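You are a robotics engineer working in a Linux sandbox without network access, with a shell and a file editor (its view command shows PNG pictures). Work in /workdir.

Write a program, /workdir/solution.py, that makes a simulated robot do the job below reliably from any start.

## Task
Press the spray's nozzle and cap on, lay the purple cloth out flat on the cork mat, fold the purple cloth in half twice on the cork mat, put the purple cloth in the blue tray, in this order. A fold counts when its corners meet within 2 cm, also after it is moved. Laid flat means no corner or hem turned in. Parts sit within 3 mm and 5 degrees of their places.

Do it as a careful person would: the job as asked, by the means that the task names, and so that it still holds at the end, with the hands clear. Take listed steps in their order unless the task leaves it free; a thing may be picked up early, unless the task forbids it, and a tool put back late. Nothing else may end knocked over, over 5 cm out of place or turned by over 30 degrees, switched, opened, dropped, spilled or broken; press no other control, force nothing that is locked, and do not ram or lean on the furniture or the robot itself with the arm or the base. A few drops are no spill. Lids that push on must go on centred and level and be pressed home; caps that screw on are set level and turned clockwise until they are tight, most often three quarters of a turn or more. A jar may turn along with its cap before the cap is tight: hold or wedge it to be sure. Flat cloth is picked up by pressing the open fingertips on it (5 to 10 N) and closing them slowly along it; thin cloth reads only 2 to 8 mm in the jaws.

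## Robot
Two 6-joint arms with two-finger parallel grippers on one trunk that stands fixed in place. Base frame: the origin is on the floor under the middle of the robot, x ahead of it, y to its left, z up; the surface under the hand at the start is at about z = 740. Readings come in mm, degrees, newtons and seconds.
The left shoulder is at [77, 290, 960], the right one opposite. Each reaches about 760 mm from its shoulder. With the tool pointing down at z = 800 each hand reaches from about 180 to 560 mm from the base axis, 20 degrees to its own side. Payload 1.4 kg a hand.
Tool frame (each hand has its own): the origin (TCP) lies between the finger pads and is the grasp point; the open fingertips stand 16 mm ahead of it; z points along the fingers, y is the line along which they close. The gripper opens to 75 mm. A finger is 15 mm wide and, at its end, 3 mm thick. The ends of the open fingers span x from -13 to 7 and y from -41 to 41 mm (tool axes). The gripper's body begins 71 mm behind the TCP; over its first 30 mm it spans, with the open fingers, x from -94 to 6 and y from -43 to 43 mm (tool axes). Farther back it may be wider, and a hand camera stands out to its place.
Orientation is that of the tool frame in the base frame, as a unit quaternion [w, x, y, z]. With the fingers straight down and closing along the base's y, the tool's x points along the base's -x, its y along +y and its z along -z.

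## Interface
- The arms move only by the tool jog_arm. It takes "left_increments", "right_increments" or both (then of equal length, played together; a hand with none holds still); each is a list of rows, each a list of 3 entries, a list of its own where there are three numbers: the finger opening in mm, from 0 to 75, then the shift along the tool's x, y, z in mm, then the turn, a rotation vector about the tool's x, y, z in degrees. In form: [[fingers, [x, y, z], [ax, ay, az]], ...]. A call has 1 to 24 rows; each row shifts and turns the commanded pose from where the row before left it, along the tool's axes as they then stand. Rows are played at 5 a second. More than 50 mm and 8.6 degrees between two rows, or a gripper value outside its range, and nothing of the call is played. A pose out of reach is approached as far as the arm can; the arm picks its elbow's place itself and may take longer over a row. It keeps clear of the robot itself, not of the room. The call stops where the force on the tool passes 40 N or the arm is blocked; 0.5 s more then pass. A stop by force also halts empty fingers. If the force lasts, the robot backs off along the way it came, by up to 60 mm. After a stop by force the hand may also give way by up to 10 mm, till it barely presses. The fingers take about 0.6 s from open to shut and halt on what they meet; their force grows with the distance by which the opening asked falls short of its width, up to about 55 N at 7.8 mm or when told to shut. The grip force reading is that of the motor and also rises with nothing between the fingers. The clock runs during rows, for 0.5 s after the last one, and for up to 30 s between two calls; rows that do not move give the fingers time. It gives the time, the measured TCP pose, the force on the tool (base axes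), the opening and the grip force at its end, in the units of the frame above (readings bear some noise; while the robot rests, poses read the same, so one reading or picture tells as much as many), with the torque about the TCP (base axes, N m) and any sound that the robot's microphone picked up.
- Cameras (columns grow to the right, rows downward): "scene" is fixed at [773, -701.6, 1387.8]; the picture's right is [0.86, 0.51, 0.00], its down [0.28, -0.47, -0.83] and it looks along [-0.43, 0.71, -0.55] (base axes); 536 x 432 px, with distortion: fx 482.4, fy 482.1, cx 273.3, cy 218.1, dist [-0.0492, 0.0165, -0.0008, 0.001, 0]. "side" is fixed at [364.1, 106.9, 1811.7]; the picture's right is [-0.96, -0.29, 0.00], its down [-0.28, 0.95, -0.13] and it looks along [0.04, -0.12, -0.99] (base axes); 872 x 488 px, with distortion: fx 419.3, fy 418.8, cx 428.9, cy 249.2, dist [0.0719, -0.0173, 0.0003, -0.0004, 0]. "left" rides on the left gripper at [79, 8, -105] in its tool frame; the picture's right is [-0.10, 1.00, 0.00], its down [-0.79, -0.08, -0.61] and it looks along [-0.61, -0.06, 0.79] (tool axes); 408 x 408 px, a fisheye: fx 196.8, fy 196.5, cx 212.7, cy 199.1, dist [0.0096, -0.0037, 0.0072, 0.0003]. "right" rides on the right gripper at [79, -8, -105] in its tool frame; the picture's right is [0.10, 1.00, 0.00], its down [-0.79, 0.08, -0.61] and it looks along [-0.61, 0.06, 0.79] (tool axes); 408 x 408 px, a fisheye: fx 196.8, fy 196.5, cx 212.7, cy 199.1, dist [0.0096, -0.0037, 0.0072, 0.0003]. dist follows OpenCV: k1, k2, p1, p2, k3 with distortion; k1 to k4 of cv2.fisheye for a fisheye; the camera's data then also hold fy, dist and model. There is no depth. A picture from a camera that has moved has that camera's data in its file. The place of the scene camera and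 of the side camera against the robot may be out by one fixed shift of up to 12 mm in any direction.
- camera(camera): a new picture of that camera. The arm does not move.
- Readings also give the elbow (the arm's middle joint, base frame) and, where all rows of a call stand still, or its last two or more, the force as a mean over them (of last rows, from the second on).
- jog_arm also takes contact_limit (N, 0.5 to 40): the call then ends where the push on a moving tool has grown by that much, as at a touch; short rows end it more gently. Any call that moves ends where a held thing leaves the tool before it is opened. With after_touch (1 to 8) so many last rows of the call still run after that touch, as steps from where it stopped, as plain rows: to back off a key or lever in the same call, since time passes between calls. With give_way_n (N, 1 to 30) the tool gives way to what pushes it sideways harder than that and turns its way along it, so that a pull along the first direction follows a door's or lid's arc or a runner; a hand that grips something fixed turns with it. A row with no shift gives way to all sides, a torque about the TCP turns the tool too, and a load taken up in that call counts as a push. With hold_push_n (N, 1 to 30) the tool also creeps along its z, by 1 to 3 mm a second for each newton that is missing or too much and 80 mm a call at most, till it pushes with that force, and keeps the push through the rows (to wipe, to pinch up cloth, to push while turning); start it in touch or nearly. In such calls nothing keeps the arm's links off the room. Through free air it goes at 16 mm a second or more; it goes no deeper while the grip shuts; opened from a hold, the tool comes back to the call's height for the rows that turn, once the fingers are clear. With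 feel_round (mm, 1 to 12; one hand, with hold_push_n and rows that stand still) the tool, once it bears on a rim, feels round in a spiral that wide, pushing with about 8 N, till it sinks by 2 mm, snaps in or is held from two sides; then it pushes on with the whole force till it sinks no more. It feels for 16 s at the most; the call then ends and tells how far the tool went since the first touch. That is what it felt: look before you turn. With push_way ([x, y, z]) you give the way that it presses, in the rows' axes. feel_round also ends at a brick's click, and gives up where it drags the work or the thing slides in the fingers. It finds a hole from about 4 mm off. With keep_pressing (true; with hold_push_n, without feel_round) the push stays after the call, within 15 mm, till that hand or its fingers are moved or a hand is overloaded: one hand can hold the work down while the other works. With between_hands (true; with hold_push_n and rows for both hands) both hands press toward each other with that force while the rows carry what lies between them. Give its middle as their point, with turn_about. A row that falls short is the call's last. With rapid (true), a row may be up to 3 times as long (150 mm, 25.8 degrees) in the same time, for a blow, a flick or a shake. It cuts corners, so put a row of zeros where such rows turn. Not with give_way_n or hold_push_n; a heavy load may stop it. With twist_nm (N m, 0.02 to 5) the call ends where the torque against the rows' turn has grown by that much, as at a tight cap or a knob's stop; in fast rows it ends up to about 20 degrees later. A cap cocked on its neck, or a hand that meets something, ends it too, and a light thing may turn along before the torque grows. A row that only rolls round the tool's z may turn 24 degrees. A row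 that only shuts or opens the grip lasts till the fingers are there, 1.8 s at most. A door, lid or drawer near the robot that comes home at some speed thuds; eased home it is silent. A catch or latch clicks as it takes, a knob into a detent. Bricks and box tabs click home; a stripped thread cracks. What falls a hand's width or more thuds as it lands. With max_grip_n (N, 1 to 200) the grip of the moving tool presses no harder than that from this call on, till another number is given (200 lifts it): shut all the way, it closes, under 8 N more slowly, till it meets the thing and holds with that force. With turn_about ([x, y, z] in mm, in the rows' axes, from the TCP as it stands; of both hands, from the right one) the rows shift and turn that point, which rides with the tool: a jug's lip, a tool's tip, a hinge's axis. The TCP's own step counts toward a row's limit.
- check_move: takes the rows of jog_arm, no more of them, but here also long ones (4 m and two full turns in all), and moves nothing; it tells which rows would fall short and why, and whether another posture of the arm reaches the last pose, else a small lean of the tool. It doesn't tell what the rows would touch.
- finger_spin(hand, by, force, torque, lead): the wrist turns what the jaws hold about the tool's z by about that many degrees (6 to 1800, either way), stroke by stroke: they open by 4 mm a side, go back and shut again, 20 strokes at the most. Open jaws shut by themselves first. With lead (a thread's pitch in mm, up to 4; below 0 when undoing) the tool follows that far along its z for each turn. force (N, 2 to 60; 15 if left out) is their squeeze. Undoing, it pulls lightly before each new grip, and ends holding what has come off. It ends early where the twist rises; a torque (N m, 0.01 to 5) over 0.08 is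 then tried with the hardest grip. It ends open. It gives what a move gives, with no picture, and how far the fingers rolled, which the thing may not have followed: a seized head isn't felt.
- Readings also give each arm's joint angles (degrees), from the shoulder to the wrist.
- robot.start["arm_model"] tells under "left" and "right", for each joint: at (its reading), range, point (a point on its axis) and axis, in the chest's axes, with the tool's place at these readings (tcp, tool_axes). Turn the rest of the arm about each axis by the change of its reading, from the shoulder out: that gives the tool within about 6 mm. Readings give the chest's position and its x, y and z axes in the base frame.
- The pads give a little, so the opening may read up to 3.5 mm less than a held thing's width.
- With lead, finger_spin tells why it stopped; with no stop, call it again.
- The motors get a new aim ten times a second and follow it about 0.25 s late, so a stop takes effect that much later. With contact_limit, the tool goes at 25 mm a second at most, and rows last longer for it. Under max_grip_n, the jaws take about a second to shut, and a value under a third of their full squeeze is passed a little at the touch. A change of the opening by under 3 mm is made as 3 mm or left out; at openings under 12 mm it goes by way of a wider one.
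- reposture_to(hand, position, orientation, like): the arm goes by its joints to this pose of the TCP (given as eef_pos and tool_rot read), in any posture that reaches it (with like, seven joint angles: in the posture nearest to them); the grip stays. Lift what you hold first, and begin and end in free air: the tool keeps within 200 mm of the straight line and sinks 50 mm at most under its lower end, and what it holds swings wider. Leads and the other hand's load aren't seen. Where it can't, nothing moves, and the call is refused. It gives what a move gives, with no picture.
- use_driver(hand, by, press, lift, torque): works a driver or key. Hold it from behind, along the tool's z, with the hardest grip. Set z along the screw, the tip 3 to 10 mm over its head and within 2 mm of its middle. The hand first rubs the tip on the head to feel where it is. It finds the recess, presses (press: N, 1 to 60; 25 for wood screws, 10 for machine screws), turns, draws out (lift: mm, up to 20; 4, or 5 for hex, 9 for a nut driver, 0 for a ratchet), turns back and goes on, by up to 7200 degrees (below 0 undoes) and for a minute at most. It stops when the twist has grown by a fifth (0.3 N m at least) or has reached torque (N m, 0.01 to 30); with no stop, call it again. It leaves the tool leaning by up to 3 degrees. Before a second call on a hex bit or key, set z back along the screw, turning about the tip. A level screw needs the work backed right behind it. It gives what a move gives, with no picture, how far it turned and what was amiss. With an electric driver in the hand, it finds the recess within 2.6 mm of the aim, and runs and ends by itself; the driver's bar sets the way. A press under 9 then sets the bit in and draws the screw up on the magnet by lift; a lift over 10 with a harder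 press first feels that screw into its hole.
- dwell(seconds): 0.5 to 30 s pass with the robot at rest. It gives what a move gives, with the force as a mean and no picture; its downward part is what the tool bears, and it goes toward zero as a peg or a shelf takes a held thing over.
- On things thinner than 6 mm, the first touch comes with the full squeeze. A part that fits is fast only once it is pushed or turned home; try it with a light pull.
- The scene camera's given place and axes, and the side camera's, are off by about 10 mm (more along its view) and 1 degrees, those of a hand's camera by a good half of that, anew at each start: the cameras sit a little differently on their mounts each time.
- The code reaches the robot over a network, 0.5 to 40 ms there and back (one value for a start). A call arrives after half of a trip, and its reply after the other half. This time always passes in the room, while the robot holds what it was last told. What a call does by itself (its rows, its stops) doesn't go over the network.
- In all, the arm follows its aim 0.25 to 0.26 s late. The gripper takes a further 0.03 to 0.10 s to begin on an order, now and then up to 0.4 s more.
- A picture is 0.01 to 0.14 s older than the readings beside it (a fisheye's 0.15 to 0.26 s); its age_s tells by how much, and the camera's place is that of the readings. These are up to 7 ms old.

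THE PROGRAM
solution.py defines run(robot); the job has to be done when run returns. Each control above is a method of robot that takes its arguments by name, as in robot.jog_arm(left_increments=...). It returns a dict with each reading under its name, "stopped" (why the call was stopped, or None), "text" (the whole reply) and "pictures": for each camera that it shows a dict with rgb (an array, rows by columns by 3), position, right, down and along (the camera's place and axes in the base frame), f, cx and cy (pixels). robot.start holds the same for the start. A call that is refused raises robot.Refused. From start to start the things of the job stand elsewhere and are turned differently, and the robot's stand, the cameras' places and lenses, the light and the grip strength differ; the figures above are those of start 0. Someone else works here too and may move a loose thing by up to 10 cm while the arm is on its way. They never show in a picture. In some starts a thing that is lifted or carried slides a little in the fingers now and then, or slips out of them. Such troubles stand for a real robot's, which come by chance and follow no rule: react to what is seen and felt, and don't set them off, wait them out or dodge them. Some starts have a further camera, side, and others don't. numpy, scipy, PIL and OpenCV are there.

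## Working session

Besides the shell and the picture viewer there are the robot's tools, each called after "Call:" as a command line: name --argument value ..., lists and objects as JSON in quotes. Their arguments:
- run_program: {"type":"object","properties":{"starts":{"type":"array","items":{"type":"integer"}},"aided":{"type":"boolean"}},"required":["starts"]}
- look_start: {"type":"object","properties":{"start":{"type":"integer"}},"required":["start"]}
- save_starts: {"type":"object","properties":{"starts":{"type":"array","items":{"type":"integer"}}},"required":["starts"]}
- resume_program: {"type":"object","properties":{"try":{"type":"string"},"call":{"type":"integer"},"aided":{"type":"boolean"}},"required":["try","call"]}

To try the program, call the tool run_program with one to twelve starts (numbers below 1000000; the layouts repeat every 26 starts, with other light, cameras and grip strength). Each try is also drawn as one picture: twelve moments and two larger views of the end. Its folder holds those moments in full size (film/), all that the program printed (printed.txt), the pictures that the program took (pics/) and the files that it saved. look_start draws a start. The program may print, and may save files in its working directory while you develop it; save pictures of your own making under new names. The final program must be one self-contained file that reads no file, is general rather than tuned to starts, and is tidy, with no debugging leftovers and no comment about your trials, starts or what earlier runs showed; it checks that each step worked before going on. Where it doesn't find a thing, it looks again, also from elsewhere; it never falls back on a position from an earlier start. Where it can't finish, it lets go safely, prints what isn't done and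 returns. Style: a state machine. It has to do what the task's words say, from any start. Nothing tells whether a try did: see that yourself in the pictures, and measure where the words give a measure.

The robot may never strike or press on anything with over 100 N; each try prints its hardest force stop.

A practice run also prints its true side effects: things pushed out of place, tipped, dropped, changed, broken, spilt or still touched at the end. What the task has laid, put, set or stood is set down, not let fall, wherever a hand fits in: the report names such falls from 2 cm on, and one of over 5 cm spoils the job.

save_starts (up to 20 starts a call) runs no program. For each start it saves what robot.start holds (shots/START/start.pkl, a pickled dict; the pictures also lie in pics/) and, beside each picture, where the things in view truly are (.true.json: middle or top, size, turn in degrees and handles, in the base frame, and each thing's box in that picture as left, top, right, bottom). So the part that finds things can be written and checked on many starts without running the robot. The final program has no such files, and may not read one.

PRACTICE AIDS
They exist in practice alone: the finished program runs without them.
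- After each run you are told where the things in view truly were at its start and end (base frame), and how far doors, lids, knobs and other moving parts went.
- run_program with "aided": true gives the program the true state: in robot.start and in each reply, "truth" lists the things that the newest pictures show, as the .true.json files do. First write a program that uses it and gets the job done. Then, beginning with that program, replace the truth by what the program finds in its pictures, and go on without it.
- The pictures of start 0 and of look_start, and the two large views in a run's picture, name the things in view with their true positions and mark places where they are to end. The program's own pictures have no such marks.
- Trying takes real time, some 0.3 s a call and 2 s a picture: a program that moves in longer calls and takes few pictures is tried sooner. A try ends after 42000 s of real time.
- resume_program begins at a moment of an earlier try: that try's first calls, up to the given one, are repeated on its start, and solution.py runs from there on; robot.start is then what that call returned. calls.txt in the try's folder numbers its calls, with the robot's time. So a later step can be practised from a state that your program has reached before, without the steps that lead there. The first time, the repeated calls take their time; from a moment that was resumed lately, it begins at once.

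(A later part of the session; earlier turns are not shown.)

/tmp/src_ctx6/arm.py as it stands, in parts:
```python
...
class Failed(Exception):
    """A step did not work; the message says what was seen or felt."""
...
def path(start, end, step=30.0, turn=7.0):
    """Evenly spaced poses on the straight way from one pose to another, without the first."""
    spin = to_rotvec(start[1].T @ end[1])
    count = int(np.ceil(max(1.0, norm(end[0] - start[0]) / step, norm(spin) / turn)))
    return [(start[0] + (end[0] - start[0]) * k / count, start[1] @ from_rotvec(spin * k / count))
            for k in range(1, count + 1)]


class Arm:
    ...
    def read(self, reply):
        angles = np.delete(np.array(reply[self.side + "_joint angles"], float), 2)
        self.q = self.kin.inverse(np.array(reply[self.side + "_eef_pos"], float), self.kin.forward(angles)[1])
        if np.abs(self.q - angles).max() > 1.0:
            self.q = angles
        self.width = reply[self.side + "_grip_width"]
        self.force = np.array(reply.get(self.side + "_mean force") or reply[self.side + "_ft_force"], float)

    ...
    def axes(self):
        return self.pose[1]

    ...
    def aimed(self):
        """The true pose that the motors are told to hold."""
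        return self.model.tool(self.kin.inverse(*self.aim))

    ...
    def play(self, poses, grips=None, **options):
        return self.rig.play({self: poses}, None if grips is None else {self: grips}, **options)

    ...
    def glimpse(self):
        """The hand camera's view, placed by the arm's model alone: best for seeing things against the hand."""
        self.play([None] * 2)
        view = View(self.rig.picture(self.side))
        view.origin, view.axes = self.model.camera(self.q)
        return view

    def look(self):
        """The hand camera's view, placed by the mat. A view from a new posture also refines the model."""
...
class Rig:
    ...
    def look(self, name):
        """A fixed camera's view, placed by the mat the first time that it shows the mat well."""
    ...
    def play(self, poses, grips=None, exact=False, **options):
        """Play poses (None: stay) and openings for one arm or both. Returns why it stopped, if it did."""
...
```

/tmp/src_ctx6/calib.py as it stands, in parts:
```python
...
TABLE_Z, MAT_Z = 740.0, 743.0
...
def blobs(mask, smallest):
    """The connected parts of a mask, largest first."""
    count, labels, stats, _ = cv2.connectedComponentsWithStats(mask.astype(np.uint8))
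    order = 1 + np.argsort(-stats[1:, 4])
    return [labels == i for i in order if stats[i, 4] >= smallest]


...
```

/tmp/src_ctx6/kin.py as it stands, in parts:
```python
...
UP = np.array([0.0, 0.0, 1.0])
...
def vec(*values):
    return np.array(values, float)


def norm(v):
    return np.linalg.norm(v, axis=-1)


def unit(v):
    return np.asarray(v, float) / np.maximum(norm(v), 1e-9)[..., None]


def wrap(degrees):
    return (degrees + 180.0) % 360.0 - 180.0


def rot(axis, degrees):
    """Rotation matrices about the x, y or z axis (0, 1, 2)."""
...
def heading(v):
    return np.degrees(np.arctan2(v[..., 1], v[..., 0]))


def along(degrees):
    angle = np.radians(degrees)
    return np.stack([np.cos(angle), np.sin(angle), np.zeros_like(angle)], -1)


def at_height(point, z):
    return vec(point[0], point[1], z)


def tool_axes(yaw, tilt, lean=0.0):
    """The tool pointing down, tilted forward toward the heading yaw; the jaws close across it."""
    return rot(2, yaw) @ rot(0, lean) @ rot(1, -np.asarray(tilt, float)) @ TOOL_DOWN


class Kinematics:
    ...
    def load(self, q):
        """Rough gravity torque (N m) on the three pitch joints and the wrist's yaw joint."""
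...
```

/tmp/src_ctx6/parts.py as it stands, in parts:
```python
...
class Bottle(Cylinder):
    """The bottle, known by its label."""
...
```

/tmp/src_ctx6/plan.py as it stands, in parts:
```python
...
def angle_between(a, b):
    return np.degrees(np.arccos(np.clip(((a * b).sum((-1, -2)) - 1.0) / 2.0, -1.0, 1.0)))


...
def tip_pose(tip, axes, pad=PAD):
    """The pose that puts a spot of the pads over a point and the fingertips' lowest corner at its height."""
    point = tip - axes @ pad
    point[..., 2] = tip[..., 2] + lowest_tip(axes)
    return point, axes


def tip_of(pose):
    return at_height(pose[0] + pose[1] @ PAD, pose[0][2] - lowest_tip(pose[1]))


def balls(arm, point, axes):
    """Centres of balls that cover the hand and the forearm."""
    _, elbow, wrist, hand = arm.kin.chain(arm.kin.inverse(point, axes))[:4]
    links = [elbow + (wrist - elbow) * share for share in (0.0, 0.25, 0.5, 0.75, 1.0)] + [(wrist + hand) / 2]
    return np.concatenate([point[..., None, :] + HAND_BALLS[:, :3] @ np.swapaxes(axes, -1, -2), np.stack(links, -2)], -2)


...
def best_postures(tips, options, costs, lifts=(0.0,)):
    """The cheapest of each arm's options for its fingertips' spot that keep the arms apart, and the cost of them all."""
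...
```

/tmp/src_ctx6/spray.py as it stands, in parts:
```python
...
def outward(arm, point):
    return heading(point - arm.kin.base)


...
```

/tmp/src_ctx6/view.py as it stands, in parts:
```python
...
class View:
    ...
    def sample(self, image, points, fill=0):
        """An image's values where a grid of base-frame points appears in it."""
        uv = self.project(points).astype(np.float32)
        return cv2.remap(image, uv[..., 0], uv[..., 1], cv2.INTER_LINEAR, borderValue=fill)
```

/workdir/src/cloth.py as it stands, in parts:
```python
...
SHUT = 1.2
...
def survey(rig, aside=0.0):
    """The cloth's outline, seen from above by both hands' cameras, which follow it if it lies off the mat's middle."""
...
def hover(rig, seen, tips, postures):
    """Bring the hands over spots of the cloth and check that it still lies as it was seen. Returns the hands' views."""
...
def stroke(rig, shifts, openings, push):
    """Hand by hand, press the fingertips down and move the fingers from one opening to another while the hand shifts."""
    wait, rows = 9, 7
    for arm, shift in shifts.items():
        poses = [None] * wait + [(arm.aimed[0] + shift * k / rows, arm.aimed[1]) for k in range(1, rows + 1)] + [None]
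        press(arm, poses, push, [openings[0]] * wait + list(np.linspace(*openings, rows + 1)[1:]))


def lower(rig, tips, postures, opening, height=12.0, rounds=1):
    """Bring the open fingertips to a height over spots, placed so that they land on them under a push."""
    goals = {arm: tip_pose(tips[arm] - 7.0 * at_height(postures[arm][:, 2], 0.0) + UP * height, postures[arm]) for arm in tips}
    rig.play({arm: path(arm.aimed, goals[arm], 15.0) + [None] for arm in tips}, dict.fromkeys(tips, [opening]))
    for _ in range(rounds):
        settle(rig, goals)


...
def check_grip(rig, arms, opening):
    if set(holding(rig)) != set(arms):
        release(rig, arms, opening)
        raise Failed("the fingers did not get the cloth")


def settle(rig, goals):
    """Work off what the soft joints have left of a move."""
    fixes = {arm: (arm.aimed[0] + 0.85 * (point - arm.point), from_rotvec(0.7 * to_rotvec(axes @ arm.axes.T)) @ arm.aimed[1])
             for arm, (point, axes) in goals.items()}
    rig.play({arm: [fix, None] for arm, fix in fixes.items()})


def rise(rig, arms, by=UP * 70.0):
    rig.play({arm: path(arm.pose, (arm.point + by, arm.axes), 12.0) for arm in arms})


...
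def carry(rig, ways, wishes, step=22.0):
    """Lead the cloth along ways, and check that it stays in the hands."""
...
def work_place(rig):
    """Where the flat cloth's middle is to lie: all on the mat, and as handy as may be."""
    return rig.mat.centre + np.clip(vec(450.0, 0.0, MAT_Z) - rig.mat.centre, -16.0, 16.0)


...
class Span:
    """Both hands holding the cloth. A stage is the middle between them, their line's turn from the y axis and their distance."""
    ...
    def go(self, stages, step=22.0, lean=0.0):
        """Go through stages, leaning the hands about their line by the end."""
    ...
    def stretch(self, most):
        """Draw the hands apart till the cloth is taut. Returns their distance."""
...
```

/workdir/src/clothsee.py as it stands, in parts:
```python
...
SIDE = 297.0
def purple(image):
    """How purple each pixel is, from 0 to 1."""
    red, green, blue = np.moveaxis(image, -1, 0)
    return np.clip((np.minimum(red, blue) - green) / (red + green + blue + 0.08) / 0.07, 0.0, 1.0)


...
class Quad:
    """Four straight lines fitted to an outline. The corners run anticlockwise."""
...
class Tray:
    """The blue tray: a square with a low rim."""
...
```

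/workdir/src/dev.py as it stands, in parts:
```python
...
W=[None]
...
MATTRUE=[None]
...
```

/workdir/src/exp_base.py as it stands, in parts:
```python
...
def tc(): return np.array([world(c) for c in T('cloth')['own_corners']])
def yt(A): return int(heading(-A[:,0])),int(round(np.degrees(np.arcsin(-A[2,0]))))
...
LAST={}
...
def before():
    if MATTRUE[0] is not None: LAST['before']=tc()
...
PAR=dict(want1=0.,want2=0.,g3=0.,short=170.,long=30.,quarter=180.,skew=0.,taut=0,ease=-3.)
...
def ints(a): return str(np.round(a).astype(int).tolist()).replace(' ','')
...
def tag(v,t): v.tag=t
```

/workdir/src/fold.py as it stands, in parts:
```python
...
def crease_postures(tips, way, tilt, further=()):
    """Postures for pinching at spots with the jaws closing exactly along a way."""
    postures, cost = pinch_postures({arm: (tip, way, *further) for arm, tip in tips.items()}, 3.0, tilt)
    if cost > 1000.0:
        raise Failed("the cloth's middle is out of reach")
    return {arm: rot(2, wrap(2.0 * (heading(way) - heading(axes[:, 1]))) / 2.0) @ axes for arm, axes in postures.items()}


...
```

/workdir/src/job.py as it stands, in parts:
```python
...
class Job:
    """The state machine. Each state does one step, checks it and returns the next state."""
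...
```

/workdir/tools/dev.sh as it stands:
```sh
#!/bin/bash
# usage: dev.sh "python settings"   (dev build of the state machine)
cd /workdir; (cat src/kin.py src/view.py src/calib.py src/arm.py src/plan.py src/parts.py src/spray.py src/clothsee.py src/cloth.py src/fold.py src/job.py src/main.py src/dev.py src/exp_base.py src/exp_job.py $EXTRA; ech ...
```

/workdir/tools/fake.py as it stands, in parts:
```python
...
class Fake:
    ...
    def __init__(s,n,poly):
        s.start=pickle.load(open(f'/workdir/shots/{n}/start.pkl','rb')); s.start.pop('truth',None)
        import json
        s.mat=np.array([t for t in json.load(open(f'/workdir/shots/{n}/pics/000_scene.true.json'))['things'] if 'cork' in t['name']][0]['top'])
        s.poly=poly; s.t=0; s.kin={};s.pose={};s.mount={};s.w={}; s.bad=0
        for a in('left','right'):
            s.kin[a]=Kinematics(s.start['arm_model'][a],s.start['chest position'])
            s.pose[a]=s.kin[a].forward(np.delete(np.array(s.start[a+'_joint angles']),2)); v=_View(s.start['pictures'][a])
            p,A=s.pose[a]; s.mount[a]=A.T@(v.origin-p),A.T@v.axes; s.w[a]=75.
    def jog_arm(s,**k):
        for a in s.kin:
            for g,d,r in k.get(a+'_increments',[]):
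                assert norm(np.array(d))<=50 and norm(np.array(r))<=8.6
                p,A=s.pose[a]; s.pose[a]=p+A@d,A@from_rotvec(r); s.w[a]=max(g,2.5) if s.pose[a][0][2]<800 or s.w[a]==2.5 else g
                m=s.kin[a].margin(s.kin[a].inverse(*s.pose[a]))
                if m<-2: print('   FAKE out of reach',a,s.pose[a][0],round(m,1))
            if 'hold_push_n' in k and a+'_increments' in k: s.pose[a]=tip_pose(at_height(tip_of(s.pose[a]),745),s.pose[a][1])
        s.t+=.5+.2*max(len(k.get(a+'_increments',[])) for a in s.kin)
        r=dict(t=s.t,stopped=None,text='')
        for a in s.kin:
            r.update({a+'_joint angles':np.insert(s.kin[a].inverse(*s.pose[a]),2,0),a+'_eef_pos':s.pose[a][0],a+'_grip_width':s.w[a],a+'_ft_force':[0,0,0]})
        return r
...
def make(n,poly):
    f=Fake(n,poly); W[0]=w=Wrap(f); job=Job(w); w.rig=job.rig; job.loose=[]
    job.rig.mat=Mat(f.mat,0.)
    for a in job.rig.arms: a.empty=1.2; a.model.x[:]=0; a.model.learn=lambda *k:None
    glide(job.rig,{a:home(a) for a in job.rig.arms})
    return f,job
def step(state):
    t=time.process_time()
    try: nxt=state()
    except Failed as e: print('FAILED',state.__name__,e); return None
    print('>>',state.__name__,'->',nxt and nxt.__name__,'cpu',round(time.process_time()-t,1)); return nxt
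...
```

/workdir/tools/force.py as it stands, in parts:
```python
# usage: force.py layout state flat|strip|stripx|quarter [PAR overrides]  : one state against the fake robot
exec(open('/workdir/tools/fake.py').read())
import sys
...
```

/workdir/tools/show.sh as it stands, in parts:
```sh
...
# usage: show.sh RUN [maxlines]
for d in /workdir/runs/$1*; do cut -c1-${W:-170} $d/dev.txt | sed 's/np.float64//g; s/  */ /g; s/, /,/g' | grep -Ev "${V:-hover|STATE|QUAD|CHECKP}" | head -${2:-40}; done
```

```bash
cd /workdir; cp src/fold.py src/fold_old.py; cp src/job.py src/job_old.py; cat > src/slay.py <<'E'


def corner_in(view, near, way, side):
    """The corner near a point from which the cloth's edges run along a way and to a side, and how far the cloth stays from it."""
    steps = np.arange(-70.0, 90.0)
    grid = at_height(near, MAT_Z + 2.0) + steps[:, None, None] * way + steps[None, :, None] * side
    patches = blobs(ndimage.binary_opening(view.sample(purple(view.image), grid) > 0.5, iterations=2), 600)
    if not patches:
        raise Failed("the cloth's corner is not to be seen")
    cells = np.argwhere(patches[0])
    tip, edges = cells[cells.sum(1).argmin()], []
    for axis in (0, 1):
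        lines = np.arange(tip[1 - axis] + 10, min(tip[1 - axis] + 45, len(steps)))
        edges.append(np.median(patches[0].argmax(axis)[lines]) if len(lines) else tip[axis])
    gap = norm(cells - edges).min()
    a, b = (tip + edges) / 2.0 + steps[0] - 0.5
    LAST['corner'] = patches[0], tip, edges
    return at_height(near, MAT_Z) + a * way + b * side, gap


def edge_ways(rig, ends):
    """The way into the cloth from an edge between the hands' ends of it, and the ways along that edge from each end."""
    line = unit(ends[rig.left] - ends[rig.right])
    return np.cross(line, UP), {arm: -arm.kin.sign * line for arm in ends}


def pins_at(rig, ends):
    """Where the fingers meet that hold an edge by its ends."""
    way, sides = edge_ways(rig, ends)
    return {arm: end + way * PAR['inside'] + sides[arm] * PAR['inset'] for arm, end in ends.items()}


def take_edge(rig, seen, ends, tilt):
    """Take an edge at both ends. At each, one finger pins all layers while the other rakes their edges toward it."""
    (way, sides), opening = edge_ways(rig, ends), PAR['inside'] + PAR['outside']
    tips = {arm: pin - way * opening / 2.0 for arm, pin in pins_at(rig, ends).items()}
    postures = crease_postures(tips, way, tilt)
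    views = hover(rig, seen, tips, postures)
    found = {arm: corner_in(views[arm], ends[arm], way, sides[arm]) for arm in ends}
    for arm in ends: tag(views[arm], 'take'); log('   take', arm.side, ints(found[arm][0] - ends[arm]), 'gap', round(found[arm][1]), nearest(found[arm][0], way))
    tips = {arm: tip + found[arm][0] - ends[arm] for arm, tip in tips.items()}
    lower(rig, tips, postures, opening, 14.0, 2)
    stroke(rig, dict.fromkeys(ends, way * opening * PAR['pin']), (opening, SHUT), PAR['push'])
    held('taken', way)
    check_grip(rig, rig.arms, opening)


def fold_over(rig, hem, way, tilt):
    """Hang the cloth from the held edge, lay its free edge down at a place, and put the held corners on the free ones."""
    def stage(onward, height):
        return vec(*(hem + way * onward + UP * height), heading(way), width)

    span, opening = Span(rig), PAR['inside'] + PAR['outside']
    first = span.first
    width = first[4]
    span.go([first + vec(*(along(first[3]) * 40.0), 0.0, 0.0) + vec(0.0, 0.0, 110.0, 0.0, 0.0), stage(-PAR['drag'], 305.0)], 30.0)
    if width > 200.0 or PAR['taut2']:
        width = span.stretch(width + 25.0)
    held('hang', way)
    span.go([stage(45.0 - PAR['drag'], 235.0), stage(94.0, 235.0), stage(PAR['turn'], 130.0)])
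    held('turn', way)
    span.go([stage(110.0, 112.0), stage(75.0, 90.0)])
    sides = {arm: -arm.kin.sign * np.cross(UP, way) for arm in rig.arms}
    views = {arm: arm.glimpse() for arm in rig.arms}
    found = {arm: corner_in(views[arm], hem - sides[arm] * (width / 2.0 + PAR['inset']), way, sides[arm]) for arm in rig.arms}
    for arm in found: tag(views[arm], 'place'); log('   place', arm.side, ints(rot(2, -heading(way)) @ (found[arm][0] - hem)), 'gap', round(found[arm][1]), nearest(found[arm][0], way))
    ends = {arm: found[arm][0] for arm in found}
    way, pins = edge_ways(rig, ends)[0], pins_at(rig, ends)
    slack = np.clip(norm(pins[rig.left] - pins[rig.right]), width - 12.0, width + 2.0)
    line, middle = unit(pins[rig.left] - pins[rig.right]), (pins[rig.left] + pins[rig.right]) / 2.0 - way * PAR['over']
    pins = {arm: middle + arm.kin.sign * line * slack / 2.0 for arm in pins}
    postures = crease_postures(pins, way, tilt)
    carry(rig, {arm: [pin + way * 12.0 + UP * 48.0, pin + UP * 16.0] for arm, pin in pins.items()}, {arm: [postures[arm]] * 2 for arm in pins}, 14.0)
    settle(rig, {arm: tip_pose(pin + UP * 16.0, postures[arm]) for arm, pin in pins.items()})
    held('down', way)
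    if PAR['unpush']:
        stroke(rig, dict.fromkeys(pins, -way * opening * PAR['unpin']), (SHUT, opening), PAR['unpush'])
    else:
        rig.play({arm: path(arm.aimed, (arm.aimed[0] - way * opening / 2.0 - UP * 8.0, arm.aimed[1]), 4.0) for arm in pins}, dict.fromkeys(pins, np.linspace(SHUT, opening, 7)[1:]))
    rise(rig, rig.arms)


def near_edge(rig, quad, way):
    """The ends, for the left and the right hand, of a quadrangle's edge that faces most against a way."""
    side = (np.cross(quad.ways, UP) / quad.sides[:, None] @ way).argmin()
    return {rig.left: quad.corners[side], rig.right: quad.corners[(side + 1) % 4]}


def fold_first(self):
    rig, way = self.rig, along(PAR['lane1'])
    before()
    draw('fold1')
    take_edge(rig, self.seen, near_edge(rig, Quad(self.seen), way), 18.0)
    middle = rig.mat.centre + np.clip(vec(470.0, 10.0, MAT_Z) - rig.mat.centre, [-36.0, 5.0, 0.0], [45.0, 20.0, 0.0])
    fold_over(rig, middle - way * 74.0, way, 18.0)
    return self.check_first


def fold_second(self):
    rig, way = self.rig, along(PAR['lane2'])
    draw('fold2')
    take_edge(rig, self.seen, near_edge(rig, Quad(self.seen), along(PAR['lane1'] + 90.0)), 30.0)
    middle = vec(min(rig.mat.centre[0], 470.0), rig.mat.centre[1] + 50.0, MAT_Z)
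    fold_over(rig, middle - way * 74.0, way, 30.0)
    return self.check_second


Job.fold_first, Job.fold_second = fold_first, fold_second
PAR.update(inside=34., outside=6., inset=14., pin=.5, unpin=.5, push=8., unpush=4., drag=90., turn=180., over=0., taut2=0, lane1=-30., lane2=55.)
def nearest(p,way):
    if MATTRUE[0] is None: return ''
    d=(tc()-p)@rot(2,heading(way)); return [(int(i),ints(d[i])) for i in np.argsort(norm(d))[:2] if norm(d[i])<45]
def held(tag,way):
    if MATTRUE[0] is None: return
    rig=W[0].rig; rig.look('scene').tag=tag
    if globals().get('HANDS') and tag in HANDS:
        for a in rig.arms: a.glimpse().tag=tag
    log('   ',tag,[(a.side[0],yt(a.axes),a.width,nearest(tip_of(a.pose),way)) for a in rig.arms],'all',ints((tc()-at_height(tip_of(rig.left.pose)+tip_of(rig.right.pose),1486)/2)@rot(2,heading(way))))
def draw(*a): pass
E
cat > /tmp/feas.py <<'E'
exec(open('/workdir/tools/fake.py').read())
import sys,json
print=builtins.print
def log(*a): pass
def show(*a): pass
def rect(c,hx,hy,yaw=0): return (np.array([[hx,hy],[-hx,hy],[-hx,-hy],[hx,-hy]])@rot(2,yaw)[:2,:2].T+c[:2])
if len(sys.argv)>2: PAR.update(eval(sys.argv[2]))
def held(tag,way):
    rig=W[0].rig; print('  ',tag,[(wrap(yt(a.axes)[0]-heading(way)).round(),yt(a.axes)[1],int(np.degrees(np.arcsin(a.axes[2,1])))) for a in rig.arms].__str__().replace('np.float64','').replace('.0','').replace(' ',''),int(gap(*[balls(a,*a.pose) for a in rig.arms])),end='')
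_fo=fold_over
def fold_over(rig,hem,way,tilt):
    wide=Span(rig).first[4]>200
    f.poly=rect(hem+way*74-rig.mat.centre,74,148 if wide else 74,heading(way)); _fo(rig,hem,way,tilt)
for n in map(int,sys.argv[1].split(',')):
    f,job=make(n,[[0,0]]*4); rig=job.rig; m=rig.mat.centre
    b=np.array([t for t in json.load(open(f'/workdir/shots/{n}/pics/000_scene.true.json'))['things'] if 'bottle' in t['name']][0]['centre'])
    rig.posts={'bottle':Bottle(b-UP*13.5).post}; print('=====',n,m,b-m)
    f.poly=rect(work_place(rig)-m,148,148,2)
    job.rig.tray=Tray(m+[195,330,0],0.); job.seen=survey(rig)
    if step(job.fold_first): job.seen=survey(rig); step(job.fold_second)
E
EXTRA=src/slay.py tools/dev.sh "NOSPRAY=1;TMAX=300"; time tools/py /tmp/feas.py 0,2,1,10,3,18 2>&1 | tail -40
```

```text
   FAKE out of reach right [ 442.8 -128.9  928.9] -5.6
   FAKE out of reach right [ 447.4 -126.9  919.9] -8.0
   FAKE out of reach right [ 451.3 -124.7  910.8] -10.4
   FAKE out of reach right [ 454.6 -122.2  901.7] -12.8
   FAKE out of reach right [ 457.1 -119.6  892.7] -15.2
   FAKE out of reach right [ 459.  -116.7  883.8] -17.6
   FAKE out of reach right [ 460.2 -113.8  875.1] -19.9
   FAKE out of reach right [ 460.2 -113.8  852.6] -18.8
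   FAKE out of reach right [ 460.2 -113.8  830.1] -18.8
   FAKE out of reach right [ 460.2 -113.8  830.1] -18.8
   FAKE out of reach right [ 460.2 -113.8  830.1] -18.8
   FAKE out of reach right [ 461.6 -115.   816.1] -19.0
   FAKE out of reach right [ 463.  -116.3  802.1] -19.2
   FAKE out of reach right [ 464.5 -117.5  788.1] -19.4
   FAKE out of reach right [ 465.9 -118.8  774.1] -19.6
   FAKE out of reach right [ 465.9 -118.8  774.1] -19.6
   FAKE out of reach right [ 465.9 -118.8  774.1] -19.6
   FAKE out of reach right [ 465.9 -118.8  774.1] -19.6
   FAKE out of reach right [ 465.9 -118.8  774.1] -19.6
   FAKE out of reach right [ 465.9 -118.8  774.1] -19.6
   FAKE out of reach right [ 465.9 -118.8  774.1] -19.6
   FAKE out of reach right [ 465.9 -118.8  774.1] -19.6
   FAKE out of reach right [ 465.9 -118.8  774.1] -19.6
   FAKE out of reach right [ 465.9 -118.8  774.1] -19.6
   FAKE out of reach right [ 465.9 -118.8  774.1] -19.6
   FAKE out of reach right [ 465.9 -118.8  774.1] -19.6
   FAKE out of reach right [ 465.9 -118.8  774.1] -19.6
   FAKE out of reach right [ 465.9 -118.8  774.1] -19.6
   FAKE out of reach right [ 465.9 -118.8  774.1] -19.6
   FAKE out of reach right [ 467.4 -116.3  774.1] -19.3
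   FAKE out of reach right [ 468.8 -113.8  774.1] -19.1
   FAKE out of reach right [ 470.2 -111.4  774.1] -18.9
   FAKE out of reach right [ 471.6 -108.9  774.1] -18.7
   FAKE out of reach right [ 473.  -106.4  774.1] -18.4
   FAKE out of reach right [ 474.5 -103.9  774.1] -18.2
   FAKE out of reach right [ 475.9 -101.5  774.1] -18.0
   FAKE out of reach right [ 475.9 -101.5  774.1] -18.0
   taken [((-89),40,0),((90),35,0)] 92   FAKE out of reach right [477.3 -96.3 776.1] -9.9
   FAKE out of reach right [478.8 -91.1 789.9] -2.1
   hang [((-90),40,0),((75),33,-22)] 62   turn [((-90),40,0),((102),28,-42)] 88   down [((-90),40,0),((84),34,-3)] 75>> fold_second -> check_second cpu 2.5
real	0m39.429s
user	0m31.925s
sys	0m7.770s
```

```bash
cd /workdir; sed -i "s/if m<-2: print('   FAKE out of reach',a,s.pose\[a\]\[0\],round(m,1))/if m<-2 and s.bad<s.t: s.bad=s.t+20; print('   FAKE out of reach',a,s.pose[a][0],round(m,1))/" tools/fake.py; tools/py /tmp/feas.py 0,2,1,10,3,18 2>&1 | cut -c1-330 | head -40; tools/py - <<'E'
exec(open('/workdir/tools/fake.py').read())
f,job=make(0,[[0,0]]*4); builtins.print(job.left.kin.limits, job.right.kin.limits)
E
```

```text
===== 0 [438. -20. 743.] [  48. -225.   54.]
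   taken [((-89),20,0),((90),20,0)] 155   hang [((-94),9,17),((90),20,0)] 168   turn [((-98),11,30),((90),20,0)] 171   down [((30),28,8),((90),20,0)] 117>> fold_first -> check_first cpu 3.0
   FAKE out of reach right [ 452.8 -159.1  885.1] -5.7
   taken [((-89),50,0),((90),15,0)] 68   hang [((-89),50,0),((83),15,-28)] 64   turn [((-89),50,0),((83),15,-28)] 64   down [((-89),45,0),((83),25,0)] 68>> fold_second -> check_second cpu 2.6
===== 2 [388. -20. 743.] [ -92. -262.   54.]
   taken [((-89),20,0),((90),5,0)] 124   hang [((-94),9,17),((90),19,-3)] 164   turn [((-97),17,22),((89),5,0)] 150   down [((33),20,0),((90),20,0)] 141>> fold_first -> check_first cpu 2.9
   taken [((-89),35,0),((-89),-20,0)] 55   hang [((-89),35,0),((-110),-33,17)] 61   turn [((-89),35,0),((-110),-33,17)] 61   down [((-90),35,0),((12),24,35)] 105>> fold_second -> check_second cpu 3.0
===== 1 [538. -70. 743.] [ -50. -226.   54.]
   taken [((-89),20,0),((90),20,0)] 157   hang [((-94),9,17),((89),20,0)] 169   turn [((-98),5,39),((89),20,0)] 163   down [((33),34,0),((90),20,0)] 128>> fold_first -> check_first cpu 2.9
   FAKE out of reach right [ 486.2 -213.   903. ] -2.8
   taken [((-89),45,0),((90),25,0)] 82   FAKE out of reach right [ 506.5 -181.3  773.5] -16.9
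   hang [((-96),53,5),((70),24,-22)] 66   turn [((-89),45,0),((88),16,-35)] 62   down [((-90),45,0),((83),25,0)] 69>> fold_second -> check_second cpu 2.8
===== 10 [538. -20. 743.] [ -76. -257.   54.]
   taken [((-89),20,0),((90),20,0)] 156   hang [((-94),9,17),((90),20,0)] 168   turn [((-98),5,39),((90),20,0)] 162   down [((33),29,0),((90),20,0)] 133>> fold_first -> check_first cpu 2.8
   FAKE out of reach right [ 443.5 -208.7  973.5] -2.8
   taken [((-89),50,0),((-89),-10,0)] 64   hang [((-89),50,0),((-95),-18,34)] 67   turn [((-89),50,0),((-92),-16,48)] 76   down [((-90),40,0),((16),43,19)] 96>> fold_second -> check_second cpu 2.7
===== 3 [488. -20. 743.] [-136. -387.   54.]
   taken [((-89),20,0),((90),20,0)] 156   hang [((-94),9,17),((89),20,0)] 168   turn [((-98),11,30),((89),20,0)] 171   down [((30),28,8),((90),20,0)] 118>> fold_first -> check_first cpu 2.8
   taken [((-89),45,0),((-89),-15,0)] 65   hang [((-89),45,0),((-92),-22,34)] 70   turn [((-89),45,0),((-93),-14,42)] 60   down [((-90),40,0),((16),43,19)] 97>> fold_second -> check_second cpu 2.8
===== 18 [438.  30. 743.] [ 111. -221.   54.]
   taken [((-89),20,0),((90),20,0)] 155   hang [((-80),14,19),((90),20,0)] 162   turn [((-98),11,30),((90),20,0)] 170   down [((30),28,8),((90),20,0)] 117>> fold_first -> check_first cpu 2.7
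   FAKE out of reach right [ 437.5 -130.5  937.6] -3.3
   taken [((-89),40,0),((90),35,0)] 92   hang [((-90),40,0),((75),33,-22)] 62   turn [((-90),40,0),((102),28,-42)] 88   down [((-90),40,0),((84),34,-3)] 75>> fold_second -> check_second cpu 2.8
[[-148.  173.]
 [ -88.  118.]
 [   2.  175.]
 [ -88.   88.]
 [   2.  178.]
 [-118.  118.]] [[-148.  173.]
 [ -88.  118.]
 [   2.  175.]
 [ -88.   88.]
 [   2.  178.]
 [-118.  118.]]
```

```bash
cd /workdir; python3 - <<'E'
s=open('src/slay.py').read()
a=s.index('def pins_at'); b=s.index('def near_edge')
s=s[:a]+'''def rakes_at(rig, ends):
    """For each hand's end of an edge, the spot where a finger pins the cloth, and the other finger's stroke toward it."""
    way, sides = edge_ways(rig, ends)
    grips = {arm: GRIPS[PAR['grips'][arm is rig.right]] for arm in ends}
    return ({arm: ends[arm] + way * g[0] + sides[arm] * g[1] for arm, g in grips.items()},
            {arm: way * g[2] + sides[arm] * g[3] for arm, g in grips.items()})


def rake_postures(spots, rakes, like=None):
    """Postures with level jaws that close along the rakes."""
    tilts = np.arange(-35.0, 56.0, 2.5)
    options = {arm: np.vstack([tool_axes(np.full_like(tilts, heading(rake) + turn), tilts) for turn in (-90.0, 90.0)]) for arm, rake in rakes.items()}
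    costs = {arm: angle_between(options[arm], like[arm]) if like else np.tile(0.5 * np.abs(tilts - 15.0), 2)
             + 0.2 * np.abs(wrap(heading(-options[arm][..., 0]) - outward(arm, spots[arm]))) for arm in rakes}
    postures, cost = best_postures(spots, options, costs, (0.0, 60.0))
    log('   postures', [yt(p) for p in postures.values()], round(cost))
    if cost > 1000.0:
        raise Failed("the cloth's corners are out of reach")
    return postures


def take_edge(rig, seen, ends):
    """Take an edge at both ends. At each, one finger pins all layers while the other rakes their edges toward it."""
    (way, sides), (pins, rakes) = edge_ways(rig, ends), rakes_at(rig, ends)
    tips = {arm: pins[arm] - rakes[arm] / 2.0 for arm in ends}
    postures = rake_postures(tips, rakes)
    views = hover(rig, seen, tips, postures)
    found = {arm: corner_in(views[arm], ends[arm], way, sides[arm]) for arm in ends}
    for arm in ends: tag(views[arm], 'take'); log('   take', arm.side, ints(found[arm][0] - ends[arm]), 'gap', round(found[arm][1]), nearest(found[arm][0], way))
    tips = {arm: tip + found[arm][0] - ends[arm] for arm, tip in tips.items()}
    opening = max(norm(rake) for rake in rakes.values())
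    lower(rig, tips, postures, opening, 14.0, 2)
    stroke(rig, {arm: rake * PAR['pin'] for arm, rake in rakes.items()}, (opening, SHUT), PAR['push'])
    held('taken', way)
    check_grip(rig, rig.arms, opening)


def fold_over(rig, hem, way):
    """Hang the cloth from the held edge, lay its free edge down at a place, and put the held corners on the free ones."""
    def stage(onward, height):
        return vec(*(hem + way * onward + UP * height), heading(way), width)

    span = Span(rig)
    first = span.first
    width = first[4]
    span.go([first + vec(*(along(first[3]) * 40.0), 0.0, 0.0) + vec(0.0, 0.0, 110.0, 0.0, 0.0), stage(-PAR['drag'], 305.0)], 30.0)
    if width > 200.0 or PAR['taut2']:
        width = span.stretch(width + 25.0)
    held('hang', way)
    span.go([stage(45.0 - PAR['drag'], 235.0), stage(94.0, 235.0), stage(PAR['turn'], 130.0)])
    held('turn', way)
    span.go([stage(110.0, 112.0), stage(75.0, 90.0)])
    sides = {arm: -arm.kin.sign * np.cross(UP, way) for arm in rig.arms}
    views = {arm: arm.glimpse() for arm in rig.arms}
    found = {arm: corner_in(views[arm], hem - sides[arm] * (SIDE / 2.0 if width > 200.0 else SIDE / 4.0), way, sides[arm]) for arm in rig.arms}
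    for arm in found: tag(views[arm], 'place'); log('   place', arm.side, ints(rot(2, -heading(way)) @ (found[arm][0] - hem)), 'gap', round(found[arm][1]), nearest(found[arm][0], way))
    ends = {arm: found[arm][0] for arm in found}
    way, (pins, rakes) = edge_ways(rig, ends)[0], rakes_at(rig, ends)
    slack = np.clip(norm(pins[rig.left] - pins[rig.right]), width - 12.0, width + 2.0)
    line, middle = unit(pins[rig.left] - pins[rig.right]), (pins[rig.left] + pins[rig.right]) / 2.0 - way * PAR['over']
    pins = {arm: middle + arm.kin.sign * line * slack / 2.0 for arm in pins}
    postures = rake_postures(pins, rakes, {arm: rot(2, heading(way)) @ span.axes[arm] for arm in pins})
    carry(rig, {arm: [pin + way * 12.0 + UP * 48.0, pin + UP * 16.0] for arm, pin in pins.items()}, {arm: [postures[arm]] * 2 for arm in pins}, 14.0)
    settle(rig, {arm: tip_pose(pin + UP * 16.0, postures[arm]) for arm, pin in pins.items()})
    held('down', way)
    opening = max(norm(rake) for rake in rakes.values())
    if PAR['unpush']:
        stroke(rig, {arm: -rake * PAR['unpin'] for arm, rake in rakes.items()}, (SHUT, opening), PAR['unpush'])
    else:
        rig.play({arm: path(arm.aimed, (arm.aimed[0] - rakes[arm] / 2.0 - UP * 8.0, arm.aimed[1]), 4.0) for arm in pins}, dict.fromkeys(pins, np.linspace(SHUT, opening, 7)[1:]))
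    rise(rig, rig.arms)


GRIPS = dict(x=(34., 14., 40., 0.), y=(14., 34., 0., 40.), r=(25., 25., 29., 29.))


'''+s[b:]
a=s.index('def fold_first'); b=s.index('Job.fold_first')
s=s[:a]+'''def fold_first(self):
    rig, way = self.rig, along(PAR['lane1'])
    before()
    draw('fold1')
    PAR['grips'] = PAR['g1']
    take_edge(rig, self.seen, near_edge(rig, Quad(self.seen), way))
    fold_over(rig, vec(max(rig.mat.centre[0] - 160.0, PAR['hem1']), rig.mat.centre[1] + 30.0, MAT_Z), way)
    return self.check_first


def fold_second(self):
    rig, way = self.rig, along(PAR['lane2'])
    draw('fold2')
    PAR['grips'] = PAR['g2']
    take_edge(rig, self.seen, near_edge(rig, Quad(self.seen), along(PAR['lane1'] + 90.0)))
    middle = vec(max(rig.mat.centre[0] - 90.0, PAR['mid2']), rig.mat.centre[1] + PAR['y2'], MAT_Z)
    fold_over(rig, middle - way * 74.0, way)
    return self.check_second


'''+s[b:]
s=s.replace("lane1=-30., lane2=55.","lane1=0., lane2=90., g1='xx', g2='rr', hem1=340., mid2=410., y2=60.").replace("inside=34., outside=6., inset=14., ","")
open('src/slay.py','w').write(s)
s=open('/tmp/feas.py').read()
s=s.replace('hem,way,tilt','hem,way').replace("def log(*a): pass","def log(*a):\n    if 'postures' in a[0]: print('  c',a[2],end='')")
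open('/tmp/feas.py','w').write(s)
E
EXTRA=src/slay.py tools/dev.sh "NOSPRAY=1;TMAX=300"; for g in rr yy; do tools/py /tmp/feas.py 0,2,1,10,18 "dict(g2='$g',g1='$g')" 2>&1 | cut -c1-330 | head -40; done
```

```text
===== 0 [438. -20. 743.] [  48. -225.   54.]
  c 31   taken [((45),15,0),((-44),15,0)] 45   hang [((48),15,-14),((-47),1,13)] 133   turn [((44),15,0),((-45),15,0)] 74  c 0   down [((45),15,0),((-44),15,0)] 62>> fold_first -> check_first cpu 2.7
  c 38   FAKE out of reach right [ 456.5 -182.5  952. ] -2.7
   taken [((-135),45,0),((-46),-5,0)] 36   hang [((-144),66,5),((-61),28,13)] 60   turn [((-132),45,0),((-67),29,33)] 66  c 1210FAILED fold_second the cloth's corners are out of reach
===== 2 [388. -20. 743.] [ -92. -262.   54.]
  c 37   taken [((-134),15,0),((-44),10,0)] 91   hang [((-136),1,14),((-46),10,14)] 130   turn [((-134),1,0),((-44),10,0)] 91  c 2   down [((-135),15,0),((-45),10,0)] 105>> fold_first -> check_first cpu 2.7
  c 37   FAKE out of reach right [ 470.3 -121.6  905.8] -2.6
   taken [((-135),45,0),((-46),-5,0)] 36   hang [((-143),66,5),((-60),28,13)] 60   turn [((-131),45,0),((-66),29,33)] 66  c 1211FAILED fold_second the cloth's corners are out of reach
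===== 1 [538. -70. 743.] [ -50. -226.   54.]
  c 29   taken [((45),15,0),((-44),15,0)] 46   hang [((48),15,-14),((-48),15,14)] 111   turn [((47),22,-7),((-47),22,7)] 75  c 0   down [((44),15,0),((-45),15,0)] 63>> fold_first -> check_first cpu 2.5
  c 65   taken [((-134),48,0),((-45),0,0)] 28   hang [((-144),69,5),((-61),33,13)] 61   turn [((-121),53,-7),((-65),29,26)] 69  c 1217FAILED fold_second the cloth's corners are out of reach
===== 10 [538. -20. 743.] [ -76. -257.   54.]
  c 29   taken [((45),15,0),((-44),15,0)] 46   hang [((48),15,-14),((-48),15,14)] 111   turn [((47),22,-7),((-47),22,7)] 75  c 0   down [((45),15,0),((-44),15,0)] 63>> fold_first -> check_first cpu 2.6
  c 99   FAKE out of reach right [ 508.8 -127.5  872.3] -2.6
   taken [((-135),48,0),((-46),3,0)] 22   hang [((-131),48,0),((-72),35,33)] 67   turn [((-131),48,0),((-72),35,33)] 67  c 1266FAILED fold_second the cloth's corners are out of reach
===== 18 [438.  30. 743.] [ 111. -221.   54.]
  c 31   taken [((45),15,0),((-44),15,0)] 46   hang [((48),14,-14),((-46),1,14)] 134   turn [((45),15,0),((-47),22,7)] 77  c 0   down [((45),15,0),((-45),15,0)] 63>> fold_first -> check_first cpu 2.6
  c 75   FAKE out of reach right [473.4 -76.8 872.6] -2.6
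   taken [((-135),47,0),((-46),0,0)] 28   hang [((-132),47,0),((-70),33,33)] 70   turn [((-132),48,0),((-70),33,33)] 70  c 1270FAILED fold_second the cloth's corners are out of reach
===== 0 [438. -20. 743.] [  48. -225.   54.]
  c 13   taken [((-0),15,0),((-0),15,0)] 46   hang [((2),15,-9),((-2),15,9)] 128   turn [((0),15,0),((0),15,0)] 75  c 0   down [((0),15,0),((0),15,0)] 63>> fold_first -> check_first cpu 2.8
  c 1277FAILED fold_second the cloth's corners are out of reach
===== 2 [388. -20. 743.] [ -92. -262.   54.]
  c 35   taken [((-0),-7,0),((-0),-3,0)] 48   hang [((0),13,-9),((0),7,19)] 154   turn [((0),12,0),((0),7,9)] 101  c 0   down [((0),-7,0),((0),-2,0)] 65>> fold_first -> check_first cpu 2.6
  c 136   taken [((-180),50,0),((-180),-35,0)] 25   hang [((-168),60,-1),((-156),-52,12)] 62   turn [((-170),50,0),((-146),-53,8)] 60  c 1386FAILED fold_second the cloth's corners are out of reach
===== 1 [538. -70. 743.] [ -50. -226.   54.]
  c 11   taken [((-0),15,0),((-0),15,0)] 47   hang [((2),15,-9),((-2),15,9)] 129   turn [((0),25,0),((0),15,0)] 79  c 0   down [((0),15,0),((0),15,0)] 64>> fold_first -> check_first cpu 2.5
  c 1278FAILED fold_second the cloth's corners are out of reach
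===== 10 [538. -20. 743.] [ -76. -257.   54.]
  c 11   taken [((-0),15,0),((-0),15,0)] 47   hang [((2),15,-9),((-2),15,9)] 129   turn [((2),15,-9),((0),25,0)] 103  c 0   down [((0),15,0),((0),15,0)] 64>> fold_first -> check_first cpu 2.7
  c 210   taken [((-180),50,0),((-1),48,0)] 28   hang [((179),65,13),((-5),57,0)] 58   turn [((-162),63,4),((13),57,-1)] 61  c 1207FAILED fold_second the cloth's corners are out of reach
===== 18 [438.  30. 743.] [ 111. -221.   54.]
  c 13   taken [((-0),15,0),((-0),15,0)] 46   hang [((2),15,-9),((-2),15,9)] 128   turn [((0),15,0),((0),15,0)] 75  c 1   down [((0),15,0),((0),15,0)] 63>> fold_first -> check_first cpu 2.8
  c 1190FAILED fold_second the cloth's corners are out of reach
```

```bash
cd /workdir; python3 - <<'E'
s=open('src/slay.py').read()
a=s.index('def fold_first'); b=s.index('Job.fold_first')
s=s[:a]+'''def fold_first(self):
    rig, way = self.rig, along(PAR['lane1'])
    before()
    draw('fold1')
    PAR['grips'] = PAR['g1']
    take_edge(rig, self.seen, near_edge(rig, Quad(self.seen), along(0.0)))
    middle = rig.mat.centre + np.clip(vec(460.0, -70.0, MAT_Z) - rig.mat.centre, [-18.0, -30.0, 0.0], [18.0, 0.0, 0.0])
    fold_over(rig, middle - way * 74.0, way)
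    return self.check_first


def fold_second(self):
    rig, way = self.rig, along(PAR['lane2'])
    draw('fold2')
    PAR['grips'] = PAR['g2']
    take_edge(rig, self.seen, near_edge(rig, Quad(self.seen), along(PAR['lane1'] - 90.0)))
    middle = vec(max(rig.mat.centre[0] - 70.0, PAR['mid2']), rig.mat.centre[1] + PAR['y2'], MAT_Z)
    fold_over(rig, middle - way * 74.0, way)
    return self.check_second


'''+s[b:]
s=s.replace("lane1=0., lane2=90., g1='xx', g2='rr', hem1=340., mid2=410., y2=60.","lane1=62., lane2=20., g1='xr', g2='xx', mid2=440., y2=50.")
open('src/slay.py','w').write(s)
E
EXTRA=src/slay.py tools/dev.sh "NOSPRAY=1;TMAX=300"; tools/py /tmp/feas.py 0,2,1,10,18,3 2>&1 | cut -c1-330 | head -40
```

```text
===== 0 [438. -20. 743.] [  48. -225.   54.]
  c 25   taken [((-89),15,0),((-44),15,0)] 101   hang [((-81),23,-17),((-42),24,-3)] 90   turn [((-87),15,0),((-51),40,11)] 119  c 5   down [((-90),15,0),((-46),15,0)] 117>> fold_first -> check_first cpu 2.7
  c 38   taken [((-90),25,0),((89),43,0)] 73   hang [((-90),25,0),((97),38,-9)] 67   turn [((-89),25,0),((104),33,-18)] 60  c 0   down [((-90),25,0),((89),43,0)] 65>> fold_second -> check_second cpu 2.4
===== 2 [388. -20. 743.] [ -92. -262.   54.]
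  c 40   taken [((-89),15,0),((-44),10,0)] 105   hang [((-102),29,-1),((-45),23,6)] 75   turn [((-87),15,0),((-45),32,2)] 122  c 22   down [((-90),-5,0),((-46),10,0)] 81>> fold_first -> check_first cpu 2.7
  c 76   taken [((-90),48,0),((89),20,0)] 75   hang [((-89),48,0),((93),16,-9)] 69   turn [((-89),48,0),((98),21,-22)] 82  c 3   down [((-90),45,0),((89),20,0)] 61>> fold_second -> check_second cpu 2.6
===== 1 [538. -70. 743.] [ -50. -226.   54.]
  c 23   taken [((-89),15,0),((-44),15,0)] 102   hang [((-81),41,-9),((-40),34,-6)] 74   turn [((-87),15,0),((-59),51,16)] 110  c 10   down [((-90),15,0),((-46),23,0)] 100>> fold_first -> check_first cpu 2.6
  c 40   taken [((-90),23,0),((89),45,0)] 74   hang [((-90),23,0),((84),43,-9)] 60   turn [((-90),23,0),((111),43,-22)] 81  c 0   down [((-90),23,0),((89),45,0)] 66>> fold_second -> check_second cpu 2.6
===== 10 [538. -20. 743.] [ -76. -257.   54.]
  c 25   taken [((-89),15,0),((-44),15,0)] 102   hang [((-97),35,-8),((-40),34,-6)] 85   turn [((-87),15,0),((-39),56,-3)] 64  c 13   down [((-90),15,0),((-46),25,0)] 106>> fold_first -> check_first cpu 2.5
  c 40   taken [((-90),23,0),((89),45,0)] 74   hang [((-90),23,0),((98),41,-9)] 68   turn [((-90),22,0),((92),40,-19)] 60  c 1   down [((-90),22,0),((90),45,0)] 66>> fold_second -> check_second cpu 2.7
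===== 18 [438.  30. 743.] [ 111. -221.   54.]
  c 26   taken [((-89),15,0),((-44),15,0)] 101   hang [((-99),21,-7),((-42),24,-3)] 87   turn [((-87),15,0),((-43),47,0)] 90  c 46   down [((-90),15,0),((-43),39,-2)] 87>> fold_first -> check_first cpu 2.5
  c 38   taken [((-90),23,0),((89),45,0)] 73   hang [((-90),23,0),((89),45,0)] 73   turn [((-90),23,0),((112),43,-22)] 80  c 0   down [((-89),22,0),((90),45,0)] 66>> fold_second -> check_second cpu 2.6
===== 3 [488. -20. 743.] [-136. -387.   54.]
  c 25   taken [((-89),15,0),((-44),15,0)] 102   hang [((-81),23,-17),((-42),24,-3)] 89   turn [((-87),15,0),((-43),47,0)] 91  c 5   down [((-90),15,0),((-46),15,0)] 117>> fold_first -> check_first cpu 2.5
  c 39   taken [((-90),23,0),((89),45,0)] 73   hang [((-90),23,0),((98),41,-9)] 68   turn [((-90),23,0),((105),36,-18)] 61  c 0   down [((-89),22,0),((90),45,0)] 66>> fold_second -> check_second cpu 2.5
```

```bash
cd /workdir; sed -i 's/np.tile(0.5 \* np.abs(tilts - 15.0), 2)/np.tile((tilts - 15.0) ** 2 \/ 40.0, 2)/' src/slay.py; EXTRA=src/slay.py tools/dev.sh "NOSPRAY=1;NOREC=1;TMAX=520;HANDS=('taken','down');CHECK=('fold_second',);STOP=('open_strip','open_square','stow_cloth');PAR['short']=190"; tools/py /tmp/feas.py 0 2>&1 | cut -c1-330 | head; grep CHECKPOINT runs/037_start6/dev.txt runs/048_start*/dev.txt | grep fold_first; grep -h -B3 "CHECKPOINT fold_first" runs/048_start*/dev.txt | grep TRUE | cut -c1-120; ls runs | tail -5
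```

```text
===== 0 [438. -20. 743.] [  48. -225.   54.]
  c 25   taken [((-89),15,0),((-44),15,0)] 101   hang [((-81),23,-17),((-42),24,-3)] 90   turn [((-87),15,0),((-51),40,11)] 119  c 5   down [((-90),15,0),((-46),15,0)] 117>> fold_first -> check_first cpu 2.6
  c 37   taken [((-90),33,0),((89),35,0)] 73   hang [((-90),33,0),((96),31,-9)] 67   turn [((-90),33,0),((100),26,-18)] 60  c 0   down [((-90),32,0),((89),35,0)] 65>> fold_second -> check_second cpu 2.5
runs/037_start6/dev.txt:[176] CHECKPOINT fold_first t 281.5 call 176
runs/048_start0/dev.txt:[514] CHECKPOINT fold_first t 908.0 call 514
runs/048_start1/dev.txt:[400] CHECKPOINT fold_first t 664.8 call 400
runs/048_start1/dev.txt:[488] CHECKPOINT fold_first t 823.9 call 488
runs/048_start10/dev.txt:[217] CHECKPOINT fold_first t 345.9 call 217
runs/048_start13/dev.txt:[199] CHECKPOINT fold_first t 300.7 call 199
runs/048_start13/dev.txt:[548] CHECKPOINT fold_first t 905.3 call 548
runs/048_start18/dev.txt:[291] CHECKPOINT fold_first t 484.0 call 291
runs/048_start18/dev.txt:[532] CHECKPOINT fold_first t 896.0 call 532
runs/048_start3/dev.txt:[214] CHECKPOINT fold_first t 334.3 call 214
runs/048_start5/dev.txt:[224] CHECKPOINT fold_first t 344.2 call 224
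runs/048_start6/dev.txt:[286] CHECKPOINT fold_first t 455.7 call 286
runs/048_start6/dev.txt:[358] CHECKPOINT fold_first t 573.2 call 358
runs/048_start6/dev.txt:[536] CHECKPOINT fold_first t 873.7 call 536
[513]    TRUE look 0.97 top 757.0 sides [282. 289. 271. 292.] z [7. 1. 7. 1.]
[399]    TRUE look 0.98 top 752.0 sides [294. 288. 288. 292.] z [3. 1. 7. 9.]
[487]    TRUE look 0.95 top 763.0 sides [274. 290. 278. 278.] z [20.  1.  6.  9.]
[216]    TRUE look 0.97 top 755.0 sides [291. 287. 285. 287.] z [8. 3. 7. 7.]
[198]    TRUE look 0.96 top 759.0 sides [282. 285. 287. 290.] z [ 8. 16.  1.  1.]
[547]    TRUE look 0.94 top 759.0 sides [270. 284. 291. 266.] z [ 1. 16.  1.  1.]
[290]    TRUE look 0.96 top 756.0 sides [283. 282. 293. 287.] z [1. 1. 6. 1.]
[531]    TRUE look 0.97 top 756.0 sides [286. 290. 290. 296.] z [5. 1. 8. 1.]
[213]    TRUE look 0.97 top 758.0 sides [288. 286. 287. 287.] z [1. 4. 1. 2.]
[223]    TRUE look 0.96 top 757.0 sides [288. 283. 277. 282.] z [3. 1. 1. 9.]
[285]    TRUE look 0.94 top 756.0 sides [292. 281. 287. 281.] z [6. 6. 1. 1.]
[357]    TRUE look 0.96 top 752.0 sides [295. 286. 279. 272.] z [4. 3. 9. 1.]
[535]    TRUE look 0.95 top 757.0 sides [294. 291. 282. 274.] z [1. 1. 4. 1.]
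048_start2
048_start3
048_start5
048_start6
048_start9
```

Call:
resume_program --try "037_start6" --call 176 --aided true

```text
start 6: the program ran to its end; ended at 308 s after 22 calls; force stops 0; side effects: cl cloth is still touched; picture: runs/049_start6/film.png
truly, at the start (base frame, mm): screen spray bottle middle [599.0, -309.0, 797.0], turned 13.0 degrees; black spray nozzle middle [357.0, -319.0, 748.0], turned -60.0 degrees; teal spray cap middle [430.0, -328.0, 753.0], turned -111.0 degrees; purple cloth middle [398.0, 292.0, 759.0], its own corners [[478.0, 321.0, 741.0], [451.0, 239.0, 742.0], [314.0, 256.0, 741.0], [339.0, 386.0, 741.0]], 28% lying open; cork mat top [438.0, -70.0, 743.0], turned -90.0 degrees; blue tray top [633.0, 260.0, 744.0], turned -90.0 degrees; new display middle [391.0, -456.0, 755.0], turned -90.0 degrees; cracked display middle [458.0, -607.0, 775.0], turned -90.0 degrees; small parts board middle [463.0, -456.0, 746.0], turned -90.0 degrees; blue keypad cover middle [458.0, -633.0, 777.0], turned -90.0 degrees
truly, at the end (base frame, mm): screen spray bottle middle [599.0, -309.0, 797.0], turned 13.0 degrees; black spray nozzle middle [357.0, -319.0, 748.0], turned -60.0 degrees; teal spray cap middle [430.0, -328.0, 753.0], turned -111.0 degrees; purple cloth middle [367.0, -214.0, 912.0], its own corners [[237.0, -149.0, 778.0], [477.0, -296.0, 762.0], [501.0, -270.0, 1050.0], [256.0, -143.0, 1039.0]], 12% lying open; cork mat top [438.0, -70.0, 743.0], turned -90.0 degrees; blue tray top [633.0, 260.0, 744.0], turned -90.0 degrees; small parts board middle [463.0, -456.0, 746.0], turned -90.0 degrees; new display middle [391.0, -456.0, 755.0], turned -90.0 degrees; steel display retainer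 middle [458.0, -607.0, 775.0], turned -90.0 degrees; cracked display middle [458.0, -607.0, 775.0], turned -90.0 degrees
```

```bash
cd /workdir; cut -c1-250 runs/049_start6/dev.txt | head -40
```

```text
[181] STATE fold_first 284.1
[181]    postures [(-85, 15), (-40, 15)] 22
[185]    hover left (-85, 15) 0.0
[187]    hover right (-40, 15) 0.0
[187]    take left [-1,-12,0] gap 7 [(3, '[-1,0,5]')]
[187]    take right [0,-2,0] gap 1 [(2, '[-3,2,11]')]
[197]     taken [('l', (-84, 15), 2.1, [(3, '[-1,10,2]')]), ('r', (-39, 15), 1.8, [(2, '[10,-8,4]')])] all [[260,141,1],[263,-147,1],[7,-136,5],[2,138,3]]
[198] FAILED the cloth was not carried all the way (it left the fingers)
[198] END 308.2 {'finding the mat': 1, 'finding the tray': 1, 'laying the cloth flat': 5}
```

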